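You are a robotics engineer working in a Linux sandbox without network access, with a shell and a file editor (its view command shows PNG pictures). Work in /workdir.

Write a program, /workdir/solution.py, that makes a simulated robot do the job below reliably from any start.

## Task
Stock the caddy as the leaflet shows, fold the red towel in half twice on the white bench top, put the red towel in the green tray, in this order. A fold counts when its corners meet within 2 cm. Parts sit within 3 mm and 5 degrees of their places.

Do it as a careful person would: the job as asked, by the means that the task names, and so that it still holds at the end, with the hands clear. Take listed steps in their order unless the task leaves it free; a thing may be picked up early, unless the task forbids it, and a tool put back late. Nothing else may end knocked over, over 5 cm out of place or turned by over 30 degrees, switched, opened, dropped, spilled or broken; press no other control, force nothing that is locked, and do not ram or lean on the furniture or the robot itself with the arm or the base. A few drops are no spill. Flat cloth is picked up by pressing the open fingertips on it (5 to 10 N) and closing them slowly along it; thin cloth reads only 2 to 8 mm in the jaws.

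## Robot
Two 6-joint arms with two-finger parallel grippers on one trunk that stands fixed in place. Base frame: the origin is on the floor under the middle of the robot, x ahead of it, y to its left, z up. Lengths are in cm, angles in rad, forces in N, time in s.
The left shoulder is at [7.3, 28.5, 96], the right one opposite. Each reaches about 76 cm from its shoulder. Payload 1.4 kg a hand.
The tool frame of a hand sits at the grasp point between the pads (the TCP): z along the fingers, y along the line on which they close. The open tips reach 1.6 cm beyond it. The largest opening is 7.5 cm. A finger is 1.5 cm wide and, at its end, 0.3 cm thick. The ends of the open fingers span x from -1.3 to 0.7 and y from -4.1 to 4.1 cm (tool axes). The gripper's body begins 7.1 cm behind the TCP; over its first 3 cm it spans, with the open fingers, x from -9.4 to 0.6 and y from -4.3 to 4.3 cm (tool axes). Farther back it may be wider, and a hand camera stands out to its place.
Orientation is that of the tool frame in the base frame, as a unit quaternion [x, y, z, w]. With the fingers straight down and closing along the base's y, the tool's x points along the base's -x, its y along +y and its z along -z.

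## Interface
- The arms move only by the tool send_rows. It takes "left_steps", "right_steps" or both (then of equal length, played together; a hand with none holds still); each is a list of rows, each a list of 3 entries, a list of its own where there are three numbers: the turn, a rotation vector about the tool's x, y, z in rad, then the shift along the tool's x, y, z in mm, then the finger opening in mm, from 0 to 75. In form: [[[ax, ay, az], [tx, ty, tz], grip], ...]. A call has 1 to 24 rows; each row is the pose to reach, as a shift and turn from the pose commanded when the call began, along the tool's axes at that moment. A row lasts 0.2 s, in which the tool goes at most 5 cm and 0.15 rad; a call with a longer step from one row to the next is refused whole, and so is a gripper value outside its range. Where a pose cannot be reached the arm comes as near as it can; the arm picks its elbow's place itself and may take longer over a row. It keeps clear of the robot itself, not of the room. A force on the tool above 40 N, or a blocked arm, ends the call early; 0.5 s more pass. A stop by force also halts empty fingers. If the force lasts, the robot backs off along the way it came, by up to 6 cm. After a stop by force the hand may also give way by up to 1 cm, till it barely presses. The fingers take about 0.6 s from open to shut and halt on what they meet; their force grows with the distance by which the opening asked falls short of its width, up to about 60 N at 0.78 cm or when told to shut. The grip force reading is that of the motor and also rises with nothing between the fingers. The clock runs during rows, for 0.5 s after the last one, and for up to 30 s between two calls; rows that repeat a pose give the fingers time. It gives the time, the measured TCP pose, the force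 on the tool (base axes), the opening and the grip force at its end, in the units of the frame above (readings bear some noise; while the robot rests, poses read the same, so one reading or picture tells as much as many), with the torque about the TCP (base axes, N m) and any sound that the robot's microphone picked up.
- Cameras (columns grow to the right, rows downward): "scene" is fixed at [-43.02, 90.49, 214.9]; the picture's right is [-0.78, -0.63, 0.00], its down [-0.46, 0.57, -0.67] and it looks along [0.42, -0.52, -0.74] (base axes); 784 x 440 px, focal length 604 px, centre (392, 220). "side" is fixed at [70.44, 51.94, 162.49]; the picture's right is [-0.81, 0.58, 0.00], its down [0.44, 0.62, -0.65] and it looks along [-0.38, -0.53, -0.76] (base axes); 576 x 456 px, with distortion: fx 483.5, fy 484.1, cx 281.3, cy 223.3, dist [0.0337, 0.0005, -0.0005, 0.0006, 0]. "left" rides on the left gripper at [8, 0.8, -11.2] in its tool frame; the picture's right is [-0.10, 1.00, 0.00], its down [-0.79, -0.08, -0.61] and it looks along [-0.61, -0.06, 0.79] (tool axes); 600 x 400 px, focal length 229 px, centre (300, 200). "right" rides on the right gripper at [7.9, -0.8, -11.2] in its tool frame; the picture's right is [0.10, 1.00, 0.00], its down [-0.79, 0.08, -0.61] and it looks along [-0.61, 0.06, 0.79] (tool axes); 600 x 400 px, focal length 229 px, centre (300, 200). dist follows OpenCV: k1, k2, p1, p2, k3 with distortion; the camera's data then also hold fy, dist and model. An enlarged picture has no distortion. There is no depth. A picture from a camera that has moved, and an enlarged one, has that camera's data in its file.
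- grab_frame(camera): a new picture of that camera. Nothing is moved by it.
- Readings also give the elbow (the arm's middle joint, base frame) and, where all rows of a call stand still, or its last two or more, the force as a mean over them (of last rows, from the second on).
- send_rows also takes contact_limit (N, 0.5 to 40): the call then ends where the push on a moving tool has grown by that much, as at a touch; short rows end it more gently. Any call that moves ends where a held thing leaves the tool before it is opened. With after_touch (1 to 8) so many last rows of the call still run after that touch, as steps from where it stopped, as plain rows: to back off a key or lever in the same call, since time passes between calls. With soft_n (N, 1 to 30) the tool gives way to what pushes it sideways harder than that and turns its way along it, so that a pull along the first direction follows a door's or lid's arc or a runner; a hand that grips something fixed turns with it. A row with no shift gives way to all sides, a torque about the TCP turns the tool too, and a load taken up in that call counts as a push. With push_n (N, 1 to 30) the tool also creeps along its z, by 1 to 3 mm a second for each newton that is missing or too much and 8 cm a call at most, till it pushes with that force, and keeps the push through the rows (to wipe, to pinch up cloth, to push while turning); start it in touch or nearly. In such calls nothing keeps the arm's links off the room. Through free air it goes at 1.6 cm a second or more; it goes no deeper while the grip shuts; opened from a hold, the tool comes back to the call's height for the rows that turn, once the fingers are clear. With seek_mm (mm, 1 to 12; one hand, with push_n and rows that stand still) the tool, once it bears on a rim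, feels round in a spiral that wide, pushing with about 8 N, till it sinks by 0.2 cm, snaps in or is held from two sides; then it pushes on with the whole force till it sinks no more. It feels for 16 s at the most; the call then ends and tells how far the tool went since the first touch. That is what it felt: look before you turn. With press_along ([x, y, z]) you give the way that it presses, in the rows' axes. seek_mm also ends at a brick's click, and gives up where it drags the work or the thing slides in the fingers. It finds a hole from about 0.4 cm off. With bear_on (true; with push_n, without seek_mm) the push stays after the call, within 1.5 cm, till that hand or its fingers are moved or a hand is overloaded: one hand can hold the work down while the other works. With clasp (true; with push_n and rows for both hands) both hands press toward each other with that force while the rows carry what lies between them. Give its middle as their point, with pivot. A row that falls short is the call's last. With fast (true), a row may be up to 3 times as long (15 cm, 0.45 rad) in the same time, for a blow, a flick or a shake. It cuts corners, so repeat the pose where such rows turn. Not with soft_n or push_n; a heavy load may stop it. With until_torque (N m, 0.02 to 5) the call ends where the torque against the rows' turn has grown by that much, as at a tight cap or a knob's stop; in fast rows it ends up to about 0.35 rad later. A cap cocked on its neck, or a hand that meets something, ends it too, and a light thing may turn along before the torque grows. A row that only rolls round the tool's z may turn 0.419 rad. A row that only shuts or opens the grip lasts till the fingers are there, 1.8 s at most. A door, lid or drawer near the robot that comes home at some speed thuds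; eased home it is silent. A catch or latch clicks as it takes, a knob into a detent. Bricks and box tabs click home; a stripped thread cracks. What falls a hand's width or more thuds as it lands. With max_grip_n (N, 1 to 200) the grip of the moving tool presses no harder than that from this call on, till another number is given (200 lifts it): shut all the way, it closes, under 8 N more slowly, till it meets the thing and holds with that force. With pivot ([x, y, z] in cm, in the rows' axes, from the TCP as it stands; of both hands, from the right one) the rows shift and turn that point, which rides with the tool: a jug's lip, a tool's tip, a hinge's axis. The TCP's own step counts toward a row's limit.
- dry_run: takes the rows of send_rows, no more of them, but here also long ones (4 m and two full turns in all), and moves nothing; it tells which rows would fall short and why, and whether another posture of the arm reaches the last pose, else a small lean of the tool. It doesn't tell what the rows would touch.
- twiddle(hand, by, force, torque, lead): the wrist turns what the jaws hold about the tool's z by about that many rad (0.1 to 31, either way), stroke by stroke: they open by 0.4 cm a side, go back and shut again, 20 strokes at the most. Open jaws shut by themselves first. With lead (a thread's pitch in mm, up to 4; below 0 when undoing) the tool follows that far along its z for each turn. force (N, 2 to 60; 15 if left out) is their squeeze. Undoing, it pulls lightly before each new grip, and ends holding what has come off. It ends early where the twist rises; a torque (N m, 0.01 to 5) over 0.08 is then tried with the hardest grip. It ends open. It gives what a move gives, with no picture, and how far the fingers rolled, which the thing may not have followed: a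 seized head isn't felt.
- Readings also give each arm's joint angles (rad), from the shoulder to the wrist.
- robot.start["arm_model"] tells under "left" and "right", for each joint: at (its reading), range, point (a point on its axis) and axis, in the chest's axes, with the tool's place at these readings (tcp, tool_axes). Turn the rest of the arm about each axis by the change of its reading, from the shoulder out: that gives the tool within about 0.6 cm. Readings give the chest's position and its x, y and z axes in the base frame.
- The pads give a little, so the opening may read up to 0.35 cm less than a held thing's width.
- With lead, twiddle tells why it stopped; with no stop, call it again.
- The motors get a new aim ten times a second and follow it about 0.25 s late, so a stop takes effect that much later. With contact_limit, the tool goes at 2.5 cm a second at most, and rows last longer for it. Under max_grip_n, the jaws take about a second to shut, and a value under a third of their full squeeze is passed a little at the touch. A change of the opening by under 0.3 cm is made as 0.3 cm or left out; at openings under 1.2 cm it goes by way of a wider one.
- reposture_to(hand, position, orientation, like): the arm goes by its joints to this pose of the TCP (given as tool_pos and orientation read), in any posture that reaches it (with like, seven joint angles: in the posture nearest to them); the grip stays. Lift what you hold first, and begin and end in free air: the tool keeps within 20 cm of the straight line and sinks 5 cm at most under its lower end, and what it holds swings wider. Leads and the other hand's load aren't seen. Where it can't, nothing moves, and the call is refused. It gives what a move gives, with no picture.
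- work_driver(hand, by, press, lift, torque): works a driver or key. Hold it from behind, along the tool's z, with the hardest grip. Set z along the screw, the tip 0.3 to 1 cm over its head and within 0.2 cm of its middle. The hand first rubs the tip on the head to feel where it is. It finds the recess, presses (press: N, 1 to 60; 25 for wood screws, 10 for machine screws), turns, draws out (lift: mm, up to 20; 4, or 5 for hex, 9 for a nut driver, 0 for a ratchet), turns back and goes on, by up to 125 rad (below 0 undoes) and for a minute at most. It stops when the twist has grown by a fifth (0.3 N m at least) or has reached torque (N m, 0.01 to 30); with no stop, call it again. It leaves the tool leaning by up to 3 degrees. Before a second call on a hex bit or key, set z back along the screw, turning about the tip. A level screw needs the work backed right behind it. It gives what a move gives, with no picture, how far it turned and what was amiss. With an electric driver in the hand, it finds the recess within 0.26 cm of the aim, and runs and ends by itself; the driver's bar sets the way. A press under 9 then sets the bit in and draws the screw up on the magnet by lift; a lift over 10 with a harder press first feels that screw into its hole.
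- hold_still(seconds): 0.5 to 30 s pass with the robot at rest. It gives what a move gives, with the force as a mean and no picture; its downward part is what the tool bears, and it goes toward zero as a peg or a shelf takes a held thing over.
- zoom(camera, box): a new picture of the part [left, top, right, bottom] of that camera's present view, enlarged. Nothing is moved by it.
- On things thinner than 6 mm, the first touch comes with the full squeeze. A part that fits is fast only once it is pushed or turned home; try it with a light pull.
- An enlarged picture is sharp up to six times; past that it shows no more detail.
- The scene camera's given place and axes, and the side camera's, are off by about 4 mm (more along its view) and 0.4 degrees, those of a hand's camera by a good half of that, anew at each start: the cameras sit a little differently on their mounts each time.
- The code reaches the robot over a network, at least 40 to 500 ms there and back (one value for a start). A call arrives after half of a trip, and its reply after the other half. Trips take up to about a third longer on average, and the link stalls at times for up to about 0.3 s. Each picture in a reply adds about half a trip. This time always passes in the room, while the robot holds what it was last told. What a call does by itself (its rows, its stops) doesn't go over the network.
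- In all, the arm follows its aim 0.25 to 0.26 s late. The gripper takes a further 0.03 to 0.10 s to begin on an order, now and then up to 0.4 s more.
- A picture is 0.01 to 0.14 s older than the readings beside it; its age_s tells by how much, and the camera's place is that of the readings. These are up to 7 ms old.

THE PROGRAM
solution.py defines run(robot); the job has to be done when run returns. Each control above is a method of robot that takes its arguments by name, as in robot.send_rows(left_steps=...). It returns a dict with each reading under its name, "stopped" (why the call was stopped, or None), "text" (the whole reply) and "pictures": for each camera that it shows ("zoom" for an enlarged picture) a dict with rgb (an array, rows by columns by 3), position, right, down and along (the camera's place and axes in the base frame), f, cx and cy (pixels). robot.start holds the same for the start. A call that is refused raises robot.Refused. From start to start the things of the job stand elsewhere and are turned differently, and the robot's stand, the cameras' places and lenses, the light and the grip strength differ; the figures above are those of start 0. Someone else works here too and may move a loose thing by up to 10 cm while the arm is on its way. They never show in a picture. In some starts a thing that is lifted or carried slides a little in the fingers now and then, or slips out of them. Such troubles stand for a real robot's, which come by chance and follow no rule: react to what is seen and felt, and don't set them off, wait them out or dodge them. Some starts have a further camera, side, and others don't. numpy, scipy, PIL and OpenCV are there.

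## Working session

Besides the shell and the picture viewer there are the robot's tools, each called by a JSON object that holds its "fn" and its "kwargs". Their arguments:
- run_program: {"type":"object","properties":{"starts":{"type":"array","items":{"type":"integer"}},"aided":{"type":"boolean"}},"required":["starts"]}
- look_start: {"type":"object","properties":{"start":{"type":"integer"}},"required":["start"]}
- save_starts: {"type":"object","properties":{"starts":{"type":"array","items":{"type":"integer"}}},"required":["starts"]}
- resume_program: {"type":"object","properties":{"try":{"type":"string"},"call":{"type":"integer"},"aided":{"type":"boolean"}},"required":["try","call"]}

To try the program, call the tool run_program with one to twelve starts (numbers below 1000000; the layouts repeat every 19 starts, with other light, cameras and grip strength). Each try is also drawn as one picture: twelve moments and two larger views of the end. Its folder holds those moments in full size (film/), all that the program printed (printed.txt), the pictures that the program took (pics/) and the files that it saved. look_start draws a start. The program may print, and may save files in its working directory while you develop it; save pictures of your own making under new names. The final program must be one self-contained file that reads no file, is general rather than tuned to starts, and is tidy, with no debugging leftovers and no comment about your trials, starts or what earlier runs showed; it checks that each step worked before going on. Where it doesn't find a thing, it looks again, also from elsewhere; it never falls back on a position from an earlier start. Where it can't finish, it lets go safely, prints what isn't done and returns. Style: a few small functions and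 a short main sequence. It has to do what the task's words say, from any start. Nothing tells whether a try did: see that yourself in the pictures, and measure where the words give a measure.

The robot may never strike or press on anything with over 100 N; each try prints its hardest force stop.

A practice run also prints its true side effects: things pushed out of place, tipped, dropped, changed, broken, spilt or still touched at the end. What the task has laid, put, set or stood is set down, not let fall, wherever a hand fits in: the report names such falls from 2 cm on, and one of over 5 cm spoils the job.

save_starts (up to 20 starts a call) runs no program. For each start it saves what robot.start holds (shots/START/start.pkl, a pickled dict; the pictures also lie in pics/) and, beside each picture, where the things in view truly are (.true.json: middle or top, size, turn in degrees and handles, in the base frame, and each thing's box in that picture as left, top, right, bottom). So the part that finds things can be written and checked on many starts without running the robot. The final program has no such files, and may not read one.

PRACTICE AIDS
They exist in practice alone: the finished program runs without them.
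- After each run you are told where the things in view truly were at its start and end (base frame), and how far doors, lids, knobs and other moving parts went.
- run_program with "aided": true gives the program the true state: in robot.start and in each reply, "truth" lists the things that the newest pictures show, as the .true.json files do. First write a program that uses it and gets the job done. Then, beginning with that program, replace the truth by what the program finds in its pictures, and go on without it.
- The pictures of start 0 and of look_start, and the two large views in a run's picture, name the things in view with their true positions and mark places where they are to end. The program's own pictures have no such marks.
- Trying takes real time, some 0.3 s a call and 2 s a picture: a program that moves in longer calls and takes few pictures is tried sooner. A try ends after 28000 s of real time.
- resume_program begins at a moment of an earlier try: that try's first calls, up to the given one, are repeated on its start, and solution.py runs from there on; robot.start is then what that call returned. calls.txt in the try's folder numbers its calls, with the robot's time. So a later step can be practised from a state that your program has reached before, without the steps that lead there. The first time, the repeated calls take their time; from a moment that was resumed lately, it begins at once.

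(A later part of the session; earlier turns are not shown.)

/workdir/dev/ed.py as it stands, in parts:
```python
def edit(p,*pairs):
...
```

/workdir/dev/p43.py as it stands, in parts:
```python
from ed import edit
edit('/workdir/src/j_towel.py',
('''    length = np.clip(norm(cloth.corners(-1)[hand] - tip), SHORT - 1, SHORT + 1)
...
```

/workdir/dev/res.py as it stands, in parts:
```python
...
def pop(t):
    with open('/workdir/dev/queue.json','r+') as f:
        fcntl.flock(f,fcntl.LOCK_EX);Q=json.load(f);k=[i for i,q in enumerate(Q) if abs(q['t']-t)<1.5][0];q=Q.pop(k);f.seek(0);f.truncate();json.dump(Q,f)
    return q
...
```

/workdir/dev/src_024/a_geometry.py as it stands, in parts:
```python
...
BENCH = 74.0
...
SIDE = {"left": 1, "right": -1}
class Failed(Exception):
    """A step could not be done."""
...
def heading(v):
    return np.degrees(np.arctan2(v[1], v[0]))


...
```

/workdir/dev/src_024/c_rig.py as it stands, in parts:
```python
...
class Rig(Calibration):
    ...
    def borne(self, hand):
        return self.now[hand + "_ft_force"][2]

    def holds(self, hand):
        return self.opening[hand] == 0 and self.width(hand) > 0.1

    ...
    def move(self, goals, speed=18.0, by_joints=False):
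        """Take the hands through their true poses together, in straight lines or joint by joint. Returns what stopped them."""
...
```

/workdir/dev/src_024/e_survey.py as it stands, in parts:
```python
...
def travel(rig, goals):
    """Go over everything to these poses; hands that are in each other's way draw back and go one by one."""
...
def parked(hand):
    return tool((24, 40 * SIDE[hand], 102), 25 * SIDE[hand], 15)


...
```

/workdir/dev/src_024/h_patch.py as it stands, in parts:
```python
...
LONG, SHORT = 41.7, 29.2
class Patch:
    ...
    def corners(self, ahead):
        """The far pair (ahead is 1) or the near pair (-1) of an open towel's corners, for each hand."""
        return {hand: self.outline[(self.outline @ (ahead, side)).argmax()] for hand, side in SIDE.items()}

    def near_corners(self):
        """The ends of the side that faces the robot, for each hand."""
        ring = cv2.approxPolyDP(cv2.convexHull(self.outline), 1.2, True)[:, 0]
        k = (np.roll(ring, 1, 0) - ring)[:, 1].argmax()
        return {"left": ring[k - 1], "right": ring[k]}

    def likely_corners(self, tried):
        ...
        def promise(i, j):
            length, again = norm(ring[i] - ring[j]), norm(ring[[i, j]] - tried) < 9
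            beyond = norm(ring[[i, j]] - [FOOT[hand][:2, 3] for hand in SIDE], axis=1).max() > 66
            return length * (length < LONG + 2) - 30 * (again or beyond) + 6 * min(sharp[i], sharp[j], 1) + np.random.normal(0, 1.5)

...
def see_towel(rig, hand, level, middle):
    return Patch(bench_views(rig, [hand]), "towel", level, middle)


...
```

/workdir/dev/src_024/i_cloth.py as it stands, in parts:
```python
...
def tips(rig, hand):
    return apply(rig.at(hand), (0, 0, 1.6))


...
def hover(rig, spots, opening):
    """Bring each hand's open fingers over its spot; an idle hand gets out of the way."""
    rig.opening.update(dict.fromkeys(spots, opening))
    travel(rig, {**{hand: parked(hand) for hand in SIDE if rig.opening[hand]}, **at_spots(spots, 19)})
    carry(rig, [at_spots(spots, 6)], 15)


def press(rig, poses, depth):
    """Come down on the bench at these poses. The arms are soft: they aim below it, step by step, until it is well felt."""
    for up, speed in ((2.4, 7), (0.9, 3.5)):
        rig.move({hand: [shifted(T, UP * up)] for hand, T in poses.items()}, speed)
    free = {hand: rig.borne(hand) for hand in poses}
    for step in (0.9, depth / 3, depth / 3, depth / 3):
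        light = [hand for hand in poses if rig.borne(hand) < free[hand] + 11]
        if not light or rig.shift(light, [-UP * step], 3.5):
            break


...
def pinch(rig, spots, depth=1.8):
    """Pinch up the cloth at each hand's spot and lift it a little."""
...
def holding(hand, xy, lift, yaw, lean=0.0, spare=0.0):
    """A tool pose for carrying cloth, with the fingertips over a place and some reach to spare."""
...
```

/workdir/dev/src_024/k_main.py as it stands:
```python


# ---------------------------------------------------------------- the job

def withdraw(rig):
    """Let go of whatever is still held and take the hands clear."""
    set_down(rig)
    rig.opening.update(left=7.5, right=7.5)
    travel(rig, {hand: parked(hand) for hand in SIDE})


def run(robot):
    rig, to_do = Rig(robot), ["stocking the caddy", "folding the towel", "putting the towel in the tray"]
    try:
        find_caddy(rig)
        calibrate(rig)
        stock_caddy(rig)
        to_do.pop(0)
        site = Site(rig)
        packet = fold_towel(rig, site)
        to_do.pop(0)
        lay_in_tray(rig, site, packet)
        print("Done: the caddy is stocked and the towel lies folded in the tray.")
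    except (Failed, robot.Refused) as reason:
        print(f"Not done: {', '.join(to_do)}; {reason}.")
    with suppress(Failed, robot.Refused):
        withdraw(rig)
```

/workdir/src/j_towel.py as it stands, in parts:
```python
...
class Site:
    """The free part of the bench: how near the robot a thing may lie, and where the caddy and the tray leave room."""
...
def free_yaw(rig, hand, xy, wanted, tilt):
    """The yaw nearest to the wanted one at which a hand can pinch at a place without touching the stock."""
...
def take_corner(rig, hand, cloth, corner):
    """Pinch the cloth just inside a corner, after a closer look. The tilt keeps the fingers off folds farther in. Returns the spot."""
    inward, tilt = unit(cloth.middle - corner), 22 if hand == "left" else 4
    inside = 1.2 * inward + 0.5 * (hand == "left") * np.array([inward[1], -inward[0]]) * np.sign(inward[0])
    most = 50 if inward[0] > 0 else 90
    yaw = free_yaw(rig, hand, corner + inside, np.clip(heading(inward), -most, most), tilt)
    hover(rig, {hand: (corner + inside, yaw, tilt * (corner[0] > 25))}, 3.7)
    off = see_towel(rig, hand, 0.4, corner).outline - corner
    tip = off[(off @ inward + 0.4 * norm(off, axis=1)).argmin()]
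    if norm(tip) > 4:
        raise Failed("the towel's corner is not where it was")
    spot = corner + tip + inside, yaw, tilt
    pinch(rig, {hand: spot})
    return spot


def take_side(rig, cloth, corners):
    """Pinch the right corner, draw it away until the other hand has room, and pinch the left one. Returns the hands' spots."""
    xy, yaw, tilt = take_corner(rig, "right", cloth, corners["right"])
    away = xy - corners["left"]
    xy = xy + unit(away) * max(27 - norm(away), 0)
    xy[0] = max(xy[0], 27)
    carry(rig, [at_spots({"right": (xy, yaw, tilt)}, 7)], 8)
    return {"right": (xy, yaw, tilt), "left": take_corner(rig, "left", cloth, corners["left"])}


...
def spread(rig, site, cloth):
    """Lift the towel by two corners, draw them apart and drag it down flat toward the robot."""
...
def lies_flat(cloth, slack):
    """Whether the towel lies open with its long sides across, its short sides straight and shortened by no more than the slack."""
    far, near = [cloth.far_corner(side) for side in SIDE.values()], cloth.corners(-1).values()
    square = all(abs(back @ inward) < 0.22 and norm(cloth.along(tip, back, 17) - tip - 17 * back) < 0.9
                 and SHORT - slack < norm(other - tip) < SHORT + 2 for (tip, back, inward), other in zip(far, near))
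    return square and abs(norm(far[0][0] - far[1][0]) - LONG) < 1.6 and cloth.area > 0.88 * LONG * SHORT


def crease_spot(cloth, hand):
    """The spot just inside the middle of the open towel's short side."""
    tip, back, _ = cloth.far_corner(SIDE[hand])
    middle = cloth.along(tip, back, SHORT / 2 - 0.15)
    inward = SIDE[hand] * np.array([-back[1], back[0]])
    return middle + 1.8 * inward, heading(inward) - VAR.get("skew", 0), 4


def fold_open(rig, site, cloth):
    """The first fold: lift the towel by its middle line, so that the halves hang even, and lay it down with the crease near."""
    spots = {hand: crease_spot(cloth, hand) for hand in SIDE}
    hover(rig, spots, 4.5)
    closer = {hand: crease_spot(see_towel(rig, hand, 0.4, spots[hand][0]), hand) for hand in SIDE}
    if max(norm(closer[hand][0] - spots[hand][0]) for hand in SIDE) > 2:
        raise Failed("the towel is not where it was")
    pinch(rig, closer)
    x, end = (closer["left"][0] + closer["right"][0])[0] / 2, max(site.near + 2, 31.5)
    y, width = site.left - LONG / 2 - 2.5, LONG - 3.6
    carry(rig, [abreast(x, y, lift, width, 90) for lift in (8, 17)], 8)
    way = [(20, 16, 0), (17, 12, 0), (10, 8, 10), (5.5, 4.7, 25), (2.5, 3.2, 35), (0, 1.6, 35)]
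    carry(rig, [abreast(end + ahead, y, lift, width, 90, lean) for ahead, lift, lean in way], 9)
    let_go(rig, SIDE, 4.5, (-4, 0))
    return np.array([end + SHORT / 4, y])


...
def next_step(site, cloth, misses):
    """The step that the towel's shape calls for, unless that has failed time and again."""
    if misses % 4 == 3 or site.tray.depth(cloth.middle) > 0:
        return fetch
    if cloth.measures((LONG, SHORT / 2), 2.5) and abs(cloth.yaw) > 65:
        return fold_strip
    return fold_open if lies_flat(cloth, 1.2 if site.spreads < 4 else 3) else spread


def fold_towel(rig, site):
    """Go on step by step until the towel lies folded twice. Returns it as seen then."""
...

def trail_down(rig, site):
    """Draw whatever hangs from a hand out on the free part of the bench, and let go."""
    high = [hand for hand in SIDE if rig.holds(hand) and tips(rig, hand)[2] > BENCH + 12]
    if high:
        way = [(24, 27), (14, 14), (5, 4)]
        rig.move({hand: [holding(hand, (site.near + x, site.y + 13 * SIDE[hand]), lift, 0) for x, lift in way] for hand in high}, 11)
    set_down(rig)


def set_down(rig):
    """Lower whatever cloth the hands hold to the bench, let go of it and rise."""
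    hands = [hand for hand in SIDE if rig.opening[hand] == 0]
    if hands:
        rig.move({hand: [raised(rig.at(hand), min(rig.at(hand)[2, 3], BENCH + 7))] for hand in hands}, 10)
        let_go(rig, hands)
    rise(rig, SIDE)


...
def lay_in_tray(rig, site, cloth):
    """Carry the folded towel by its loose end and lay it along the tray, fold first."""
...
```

```bash
cd /workdir/dev; rm -rf src_027; cp -r ../src src_027; cat > p44.py <<'EOF'
from ed import edit
edit('/workdir/src/j_towel.py',
("inside = 1.2 * inward + 0.5","inside = (1.4 if hand == \"left\" else 1.9) * inward + 0.5"),
# far corners of a badly folded strip, and laterally placed pairs
("""    closer = {hand: crease_spot(see_towel(rig, hand, 0.4, spots[hand][0]), hand) for hand in SIDE}
    if max(norm(closer[hand][0] - spots[hand][0]) for hand in SIDE) > 2:
        raise Failed("the towel is not where it was")
""","""    ends = {hand: see_towel(rig, hand, 0.4, spots[hand][0]) for hand in SIDE}
    closer = {hand: crease_spot(ends[hand], hand) for hand in SIDE}
    if max(norm(closer[hand][0] - spots[hand][0]) for hand in SIDE) > 2:
        raise Failed("the towel is not where it was")
    if site.spreads < 3 and min(ends[hand].end_length(hand) for hand in SIDE) < SHORT - 1.2:
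        return spread(rig, site, cloth)
"""),
("lies_flat(cloth, 1.2 if site.spreads < 4 else 3)","lies_flat(cloth, 2 if site.spreads < 4 else 3)"),
(("def trail_down","def set_down"),'''def trail_down(rig, site):
    """Draw whatever hangs from the hands out on the free part of the bench, slantwise if only one holds it, and let go."""
    high = [hand for hand in SIDE if rig.holds(hand) and tips(rig, hand)[2] > BENCH + 12]
    way = [(24, 13, 27), (14, 13, 14), (5, 13, 4)] if len(high) > 1 else [(23, -7, 28), (13, 6, 16), (4, 19, 4)]
    if len(high) == 1:
        travel(rig, {hand: parked(hand) for hand in SIDE if hand not in high})
    if high:
        rig.move({hand: [holding(hand, (site.near + x, site.y + y * SIDE[hand]), lift, 0) for x, y, lift in way] for hand in high}, 11)
    set_down(rig)


'''),
)
edit('/workdir/src/h_patch.py',
("""    def near_corners(self):""",'''    def end_length(self, hand):
        """The length of an open towel's side next to a hand."""
        return norm(self.corners(1)[hand] - self.corners(-1)[hand])

    def near_corners(self):'''),
("""            return length * (length < LONG + 2) - 30 * (again or beyond) + 6""",
"""            in_line = ring[i, 1] - ring[j, 1] < 0.45 * length
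            return length * (length < LONG + 2) - 30 * (again or beyond or in_line) + 6"""),
(".max() > 66",".max() > 62"),
)
edit('/workdir/src/i_cloth.py',
("for step in (0.9, depth / 3, depth / 3, depth / 3):","for step in [0.9] + [depth / 3] * 4:"),
)
edit('/workdir/src/k_main.py',
("""def run(robot):""",'''def finish_towel(rig, to_do):
    """Fold the towel and lay it in the tray; should it come undone on the way, it is folded anew."""
    site = Site(rig)
    for tries_left in (2, 1, 0):
        packet = fold_towel(rig, site)
        try:
            return lay_in_tray(rig, site, packet)
        except Failed:
            trail_down(rig, site)
            if not tries_left:
                raise


def run(robot):'''),
("""        site = Site(rig)
        packet = fold_towel(rig, site)
        to_do.pop(0)
        lay_in_tray(rig, site, packet)
""","""        finish_towel(rig, to_do)
"""),
)
EOF
PYTHONPATH=. python3 p44.py; grep -n "SEE" /workdir/runs/024_start15[279]/log.txt | head -8 | cut -c1-170; grep -n "FAIL" /workdir/runs/024*/log.txt | cut -c14-110 | head -50
```

```text
/workdir/runs/024_start152/log.txt:58:[403 755 p67] SEE area 439 [23.56 27.52] yaw 2.2 [49.55 -4.18] True flat False [20.3, 25.2] far [5.5  1.93] [-0.53 -3.63]
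/workdir/runs/024_start152/log.txt:72:[486 1057 p73] SEE area 549 [23.58 36.23] yaw -39.5 [53.1   7.77] True flat False [29.7, 36.1] far [14.33  4.23] [1.24 1.94]
/workdir/runs/024_start152/log.txt:78:[522 1157 p76] SEE area 549 [23.35 37.58] yaw -33.2 [52.5   7.74] True flat False [31.1, 37.4] far [14.68  3.88] [-0.15  0.67]
/workdir/runs/024_start152/log.txt:94:[598 1374 p80] SEE area 622 [27.62 40.6 ] yaw 73.0 [34.52 -6.48] True flat False [27.5, 8.8] far [1.3  0.07] [2.98 2.91]
/workdir/runs/024_start152/log.txt:105:[669 1543 p90] SEE area 715 [29.03 40.98] yaw 65.5 [34.6  -6.73] True flat False [28.5, 6.7] far [-0.8   0.49] [ 2.46 -1.84]
/workdir/runs/024_start152/log.txt:119:[746 1842 p96] SEE area 1146 [29.89 41.9 ] yaw 85.8 [38.73 -4.26] True flat False [29.1, 23.7] far [29.3  -1.64] [19.08 -4.45]
/workdir/runs/024_start152/log.txt:133:[820 2077 p102] SEE area 1158 [30.06 41.93] yaw 82.6 [39.36 -4.52] True flat True [28.9, 28.4] far [29.03 -2.26] [27.87 -5.03]
/workdir/runs/024_start152/log.txt:145:[877 2233 p106] SEE area 620 [15.43 42.32] yaw 89.4 [38.8   0.13] True flat False [13.9, 14.9] far [0.64 0.55] [1.64 0.64]
/024_start152/log.txt:71:[460 978 p69] FAIL spread stopped in row 19 (right hand): the held thing
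/024_start152/log.txt:77:[512 1139 p74] FAIL spread the fingers hold no cloth w 7.48 0.0 31.7 10.
/024_start152/log.txt:104:[651 1511 p82] FAIL spread the fingers hold no cloth w 0.0 0.73 29.7 17
/024_start153/log.txt:98:[466 1276 p84] FAIL fold_strip the strip does not lie straight w 7.48 0.
/024_start153/log.txt:132:[624 1764 p97] FAIL spread the fingers hold no cloth w 7.45 0.0 48.8 26
/024_start153/log.txt:138:[656 1841 p100] FAIL spread the fingers hold no cloth w 7.45 0.0 48.8 2
/024_start153/log.txt:159:[745 2116 p109] FAIL spread the fingers hold no cloth w 7.5 0.06 48.2 2
/024_start153/log.txt:195:[913 2579 p123] FAIL spread the towel's corner is not where it was w 3.
/024_start153/log.txt:203:[942 2652 p127] FAIL spread the towel's corner is not where it was w 3.
/024_start153/log.txt:227:[1049 3002 p137] FAIL spread the towel's corner is not where it was w 3
/024_start153/log.txt:230:[1063 3021 p140] FAIL spread the towel's corner is not where it was w 7
/024_start153/log.txt:238:[1091 3079 p144] FAIL spread the towel's corner is not where it was w 3
/024_start153/log.txt:260:[1197 3371 p150] FAIL spread stopped in row 3 (right hand): the arm was
/024_start154/log.txt:101:[793 1502 p89] FAIL spread stopped in row 8 (right hand): the held thin
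/024_start154/log.txt:121:[864 1697 p93] FAIL spread the fingers hold no cloth w 0.0 0.37 42.1 24
/024_start154/log.txt:157:[949 1899 p97] FAIL spread the fingers hold no cloth w 0.0 0.37 41.7 23
/024_start154/log.txt:191:[1060 2164 p104] FAIL spread the way is blocked w 3.66 0.44 34.8 20.7 8
/024_start154/log.txt:216:[1125 2267 p107] FAIL spread the way is blocked w 3.66 0.44 36.0 18.3 8
/024_start154/log.txt:240:[1212 2458 p111] FAIL spread the way is blocked w 0.78 0.37 44.1 -2.1 1
/024_start154/log.txt:258:[1309 2758 p119] FAIL spread the towel's corner is not where it was w 3
/024_start154/log.txt:281:[1376 2953 p123] FAIL spread the towel's corner is not where it was w 3
/024_start154/log.txt:309:[1441 3070 p127] FAIL spread the towel's corner is not where it was w 3
/024_start154/log.txt:329:[1543 3338 p132] FAIL spread the way is blocked w 3.66 0.44 63.2 14.3 7
/024_start154/log.txt:347:[1596 3399 p135] FAIL spread the fingers hold no cloth w 7.47 0.0 63.2 
/024_start154/log.txt:353:[1631 3447 p138] FAIL spread the fingers hold no cloth w 7.47 0.0 63.3 
/024_start154/log.txt:376:[1758 3784 p144] FAIL spread stopped in row 6 (right hand): the held th
/024_start154/log.txt:409:[1936 4695 p156] FAIL spread the towel's corner is not where it was w 3
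/024_start154/log.txt:420:[2003 4890 p160] FAIL spread the fingers hold no cloth w 0.0 0.37 45.2 
/024_start154/log.txt:431:[2057 5103 p164] FAIL spread the fingers hold no cloth w 0.0 0.44 45.6 
/024_start154/log.txt:446:[2142 5430 p170] FAIL spread the towel's corner is not where it was w 3
/024_start159/log.txt:121:[544 1516 p90] FAIL spread the way is blocked w 3.7 0.33 59.8 -8.0 76.5
/024_start159/log.txt:146:[595 1625 p93] FAIL spread the way is blocked w 3.7 0.33 63.8 -9.7 76.1
/024_start159/log.txt:162:[640 1743 p96] FAIL spread the fingers hold no cloth w 7.49 0.07 63.8 -
/024_start159/log.txt:181:[711 1987 p101] FAIL spread the way is blocked w 3.7 0.2 55.2 -10.1 74.
/024_start159/log.txt:196:[777 2229 p105] FAIL spread stopped in row 5 (left hand): the arm was b
/024_start159/log.txt:215:[840 2459 p109] FAIL spread stopped in row 3 (right hand): the arm was 
/024_start161/log.txt:132:[632 1610 p97] FAIL spread the way is blocked w 3.67 0.45 55.5 14.9 74.
/024_start161/log.txt:157:[685 1750 p100] FAIL spread the way is blocked w 3.67 0.48 55.5 15.0 74
/024_start161/log.txt:178:[734 1896 p103] FAIL spread the way is blocked w 3.67 0.78 55.5 15.0 74
/024_start161/log.txt:220:[832 2182 p111] FAIL spread the fingers hold no cloth w 0.0 0.42 51.4 2
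/024_start161/log.txt:245:[881 2294 p115] FAIL spread the fingers hold no cloth w 0.0 0.45 50.9 2
/024_start161/log.txt:273:[931 2428 p119] FAIL spread the fingers hold no cloth w 0.0 0.45 50.6 2
/024_start162/log.txt:128:[707 1699 p89] FAIL spread the way is blocked w 3.66 0.46 56.6 -18.8 81
/024_start162/log.txt:151:[770 1851 p92] FAIL spread the way is blocked w 3.66 0.23 66.7 -19.8 74
/024_start162/log.txt:168:[827 1936 p97] FAIL spread the fingers hold no cloth w 7.46 0.03 66.8 -
/024_start162/log.txt:189:[916 2235 p104] FAIL spread the way is blocked w 3.66 0.33 52.2 -12.9 7
/024_start162/log.txt:210:[978 2343 p107] FAIL spread the way is blocked w 3.66 0.33 52.7 -13.4 7
/024_start162/log.txt:223:[1003 2380 p109] FAIL spread the stock is in the hand's way w 7.46 7.49
/024_start165/log.txt:67:[427 927 p66] FAIL spread stopped in row 13 (right hand): the held thing
/024_start167/log.txt:121:[661 1635 p90] FAIL spread the fingers hold no cloth w 0.0 0.46 42.1 9.
```

```bash
cd /workdir; for d in runs/024_start1{57,65,68,69}; do grep -E "press |\] > " $d/log.txt | sed -E 's/^\[[^]]*\] //' | cut -c1-150 | head -14; done
```

```text
> spread
  press right 0.7/1 | 0.3/4 | 0.2/9 | 0.1/12 | 0.0/18
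  press left 1.2/1 | 0.2/2 | 0.1/6 | 0.1/11 | 0.0/15
> fold_open
  press left right 0.9/2 0.9/3 | 0.4/3 0.4/3 | 0.3/7 0.3/6 | 0.2/10 0.2/8 | 0.1/14 0.2/11
> fold_strip
  press right 1.1/1 | 0.5/3 | 0.3/5 | 0.2/9 | 0.2/10
> relay {'grip': 7.3, 'shift': (-0.3, 0.35), 'width': 36.3, 'open': 5.8, 'first': 0, 'last': -28, 'second': {'grip': 9.3, 'open': 7.0, 'last': -12, 'w
  press left 1.6/1 | 0.8/1 | 0.6/7 | 0.5/8 | 0.5/9
> lay_in_tray
  press left 1.6/1 | 0.8/2 | 0.6/5 | 0.6/8 | 0.5/9
> spread
  press right 1.0/-0 | 0.5/2 | 0.4/7 | 0.3/9 | 0.2/14
  press left 1.2/1 | 0.3/1 | 0.0/5 | -0.0/13
  press left 1.5/1 | 0.8/3 | 0.1/2 | -0.0/9 | -0.1/16
> spread
  press right 0.9/2 | 0.3/4 | 0.2/7 | 0.1/13
  press left 1.1/2 | 0.3/7 | 0.2/13 | 0.1/19
> spread
  press right 0.8/2 | 0.3/4 | 0.2/9 | 0.1/15
  press left 1.1/2 | 0.4/4 | 0.2/12 | 0.1/23
> fold_open
  press left right 1.0/2 0.8/1 | 0.3/2 0.5/4 | 0.1/5 0.4/6 | 0.1/7 0.3/8 | -0.0/13 0.2/12
> fold_strip
  press right 1.0/0 | 0.5/3 | 0.4/6 | 0.3/9 | 0.2/12
> spread
  press right 0.9/0 | 0.3/2 | 0.2/6 | 0.1/9 | 0.1/13
  press left 1.2/2 | 0.5/4 | 0.4/9 | 0.4/10 | 0.3/13
> spread
  press right 0.8/-2 | 0.2/1 | 0.1/8 | 0.0/13
  press left 1.0/3 | 0.2/5 | 0.0/11 | 0.0/21
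> fold_open
  press left right 1.0/1 0.9/2 | 0.3/4 0.3/3 | 0.2/7 0.2/6 | 0.2/11 0.2/8 | 0.2/15 0.1/12
> fold_strip
  press right 1.2/1 | 0.4/2 | 0.2/6 | 0.2/7 | 0.1/11
> relay {'grip': 9.3, 'shift': (-0.3, 0.35), 'width': 36.3, 'open': 7.0, 'first': 0, 'last': -12, 'second': {'grip': 11.0, 'open': 5.8, 'last': -12, '
  press left 1.7/1 | 0.9/1 | 0.8/5 | 0.8/6 | 0.7/10
> fetch
  press right 1.3/2 | 0.9/9 | 0.8/12 | 0.7/18
> spread
  press right 1.0/0 | 0.4/4 | 0.3/6 | 0.2/11 | 0.2/14
  press left 1.2/3 | 0.3/0 | -0.1/5 | -0.1/9 | -0.1/13
> fold_open
  press left right 1.0/1 0.9/-0 | 0.1/1 0.4/4 | 0.0/6 0.4/8 | -0.0/7 0.3/10 | -0.1/13 0.2/14
> fold_strip
  press right 1.2/2 | 0.5/6 | 0.4/6 | 0.3/11 | 0.2/14
> relay {'grip': 11.0, 'shift': (-0.3, 0.35), 'width': 35.5, 'open': 7.0, 'first': 0, 'last': -12, 'second': {'grip': 7.3, 'open': 7.0, 'last': -28, '
  press left 1.7/2 | 0.9/2 | 0.5/2 | 0.5/5 | 0.4/10
> lay_in_tray
  press left 1.7/1 | 0.8/2 | 0.5/4 | 0.5/8 | 0.5/11
```

```bash
cd /workdir/dev; cat > p45.py <<'EOF'
from ed import edit
edit('/workdir/src/i_cloth.py',
("""    for step in [0.9] + [depth / 3] * 4:
        light = [hand for hand in poses if rig.borne(hand) < free[hand] + 11]""",
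"""    for step, enough in zip([0.9] + [depth / 3] * 5, (11, 11, 11, 11, 7, 6)):
        light = [hand for hand in poses if rig.borne(hand) < free[hand] + enough]"""),
)
edit('/workdir/src/j_towel.py',
(("    most = 50 if inward[0] > 0 else 90","def take_side"),'''    most = 50 if inward[0] > 0 else 90
    for _ in range(2):
        yaw = free_yaw(rig, hand, corner + inside, np.clip(heading(inward), -most, most), tilt)
        hover(rig, {hand: (corner + inside, yaw, tilt * (corner[0] > 25))}, 3.7)
        off = see_towel(rig, hand, 0.4, corner).outline - corner
        tip = off[(off @ inward + 0.4 * norm(off, axis=1)).argmin()]
        corner = corner + tip
        if norm(tip) < 4:
            pinch(rig, {hand: (corner + inside, yaw, tilt)})
            return corner + inside, yaw, tilt
    raise Failed("the towel's corner is not where it was")


'''),
)
edit('/workdir/src/k_main.py',
("def finish_towel(rig, to_do):","def finish_towel(rig):"),
("finish_towel(rig, to_do)","finish_towel(rig)"),
('["stocking the caddy", "folding the towel", "putting the towel in the tray"]','["stocking the caddy", "putting the folded towel in the tray"]'),
)
EOF
PYTHONPATH=. python3 p45.py; cat > x5.py <<'EOF'
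def variant(i): return dict(skew=[10,14][i%2], grip=[6,7.3][i//2%2], shift=(-0.1,1.0), steps_most=7)
EOF
cd /workdir; cat dev/mock.py | head -50; dev/build.sh dev/xlog.py dev/tab.py dev/wr.py dev/e12.py dev/x5.py
```

```text
import sys,os,pickle,json,numpy as np
from scipy.spatial.transform import Rotation
from util import load,truth
G={};exec(compile(open('/workdir/solution.py').read(),'solution.py','exec'),G)
pose,inv,SIDE=G['pose'],np.linalg.inv,G['SIDE']
class Mock:
    class Refused(Exception): pass
    def __init__(s,k):
        s.start=load(k);s.start['truth']=truth(k,'side')+truth(k);s.r={a:b for a,b in s.start.items() if a!='pictures'};s.t=0
        s.T={h:pose(s.r[h+'_tool_pos'],Rotation.from_quat(s.r[h+'_orientation']).as_matrix()) for h in SIDE}
        s.m={h:inv(s.T[h])@G['camera_pose'](s.start['pictures'][h]) for h in SIDE}
    def send_rows(s,**k):
        for h in SIDE:
            if h+'_steps' in k:
                R=k[h+'_steps'];assert 1<=len(R)<=24;p=s.T[h];A=p
                for rv,t,g in R:
                    T=A@pose(np.array(t)/10,rv);d=G['twist'](inv(p)@T);p=T
                    assert np.linalg.norm(d[:3])<=.15 and np.linalg.norm(d[3:])<=5 and 0<=g<=75,(d,g)
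                    q=G['joints'](h,T)
                    if not((q>G['JOINT_LOW']-[0,.08,.2,.05,.1,.08]).all() and (q<G['JOINT_HIGH']+[0,.05,.2,.05,.1,.08]).all()): s.lim(h,T,q)
                s.T[h]=T;s.r[h+'_tool_pos']=T[:3,3].tolist();s.r[h+'_orientation']=Rotation.from_matrix(T[:3,:3]).as_quat().tolist();s.r[h+'_width']=g/10 or s.r.get('fakew',0);n=len(R)
        s.t+=.5+.2*n;s.r.update(t=s.t,stopped=None,text='');return dict(s.r)
    def lim(s,h,T,q):
        import traceback;w=[f.name for f in traceback.extract_stack()][3:7]
        if w!=getattr(s,'w',0): print('  !!limit',h,T[:3,3].round(1),q.round(2),*w)
        s.w=w
    def pic(s,c):
        p=dict(s.start['pictures'][c])
        if c in SIDE: T=s.T[c]@s.m[c];p.update(position=T[:3,3],right=T[:3,0],down=T[:3,1],along=T[:3,2])
        return p
    def hold_still(s,seconds): return dict(s.r)
    def dry_run(s,**k): return dict(text='')
    def grab_frame(s,camera): return dict(pictures={camera:s.pic(camera)})
    def zoom(s,camera,box):
        h,w=s.start['pictures'][camera]['rgb'].shape[:2];assert 0<=box[0]<box[2]<=w and 0<=box[1]<box[3]<=h,box
        return dict(pictures={'zoom':s.pic(camera)})
import lib,cv2
def poly(P):
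    P=np.array(P,float);o=np.concatenate([np.linspace(a,b,300) for a,b in zip(P,np.roll(P,-1,0))]).astype(np.float32)
    p=G['Patch'].__new__(G['Patch']);p.outline=o;p.area=cv2.contourArea(o);p.whole=True
    m,size,yaw=cv2.minAreaRect(o);p.middle,p.size=np.array(m),np.array(sorted(size));p.yaw=(yaw+90*(size[1]>size[0])+90)%180-90;return p
def box(x0,x1,y0,y1): return poly([(x0,y0),(x1,y0),(x1,y1),(x0,y1)])
def fake(k):
    it=lib.true_items(k);B=lib.bench_of(k);y=B[1]
    G['survey']=lambda rig,names:{n:it[n] for n in names}
    G['stands_near']=lambda view,name,T,span:T
    G['sight']=lambda rig,held,filled:held.measure(rig.look('right')) or True
    G['is_seated']=lambda rig,name:G['rise'](rig,['right']) or True
    C=np.array([t for t in truth(k)+truth(k,'side') if t['name']=='red towel'][0]['own_corners'])[:,:2]
    xe=max(24,B[0]-34)-1;xB=max(B[0]-33,33)
1882 solution.py
```

```bash
cd /workdir/dev; cat > p46.py <<'EOF'
from ed import edit
edit('/workdir/src/j_towel.py',
("""    if len(high) == 1:
        travel(rig, {hand: parked(hand) for hand in SIDE if hand not in high})
    if high:
""","""    if high:
        for hand in [hand for hand in SIDE if not rig.holds(hand)]:
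            rig.opening[hand] = 7.5
            travel(rig, {hand: parked(hand)})
"""))
EOF
PYTHONPATH=. python3 p46.py; cd /workdir; dev/build.sh; cd dev; timeout 500 python3 mock.py "[18]" 2>&1 | tail -8; cd ..; dev/build.sh dev/xlog.py dev/tab.py dev/wr.py dev/e12.py dev/x5.py
```

```text
1746 solution.py
                             ~~~~~~~~^^^^^^^^^
  File "solution.py", line 1738, in run
    calibrate(rig)
    ~~~~~~~~~^^^^^
  File "/workdir/dev/mock.py", line 64, in <lambda>
    G['calibrate']=lambda rig:G['_cal'](0,rig)
                              ~^^^^^^^^
KeyError: '_cal'
1883 solution.py
```

```bash
cd /workdir/dev; timeout 500 python3 mock.py "[18]" 2>&1 | tail -12 | cut -c1-200
```

```text
[167 2 p0] FAIL lay_in_tray the towel does not lie folded in the tray w 7.5 7.5 22.1 9.0 74.3 | 36.6 13.9 74.3 | 48.4 10.4 76.9 | 27.1 -5.3 74.3 0.34 79.9 tips
[211 2 p0] FAIL lay_in_tray the towel does not lie folded in the tray w 7.5 7.5 22.1 9.0 74.3 | 36.6 13.9 74.3 | 48.4 10.4 76.9 | 27.1 -5.3 74.3 0.34 79.9 tips
[255 2 p0] FAIL lay_in_tray the towel does not lie folded in the tray w 7.5 7.5 22.1 9.0 74.3 | 36.6 13.9 74.3 | 48.4 10.4 76.9 | 27.1 -5.3 74.3 0.34 79.9 tips
[255 2 p0] DONE
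===== 18
Not done: putting the folded towel in the tray; the towel does not lie folded in the tray.
```

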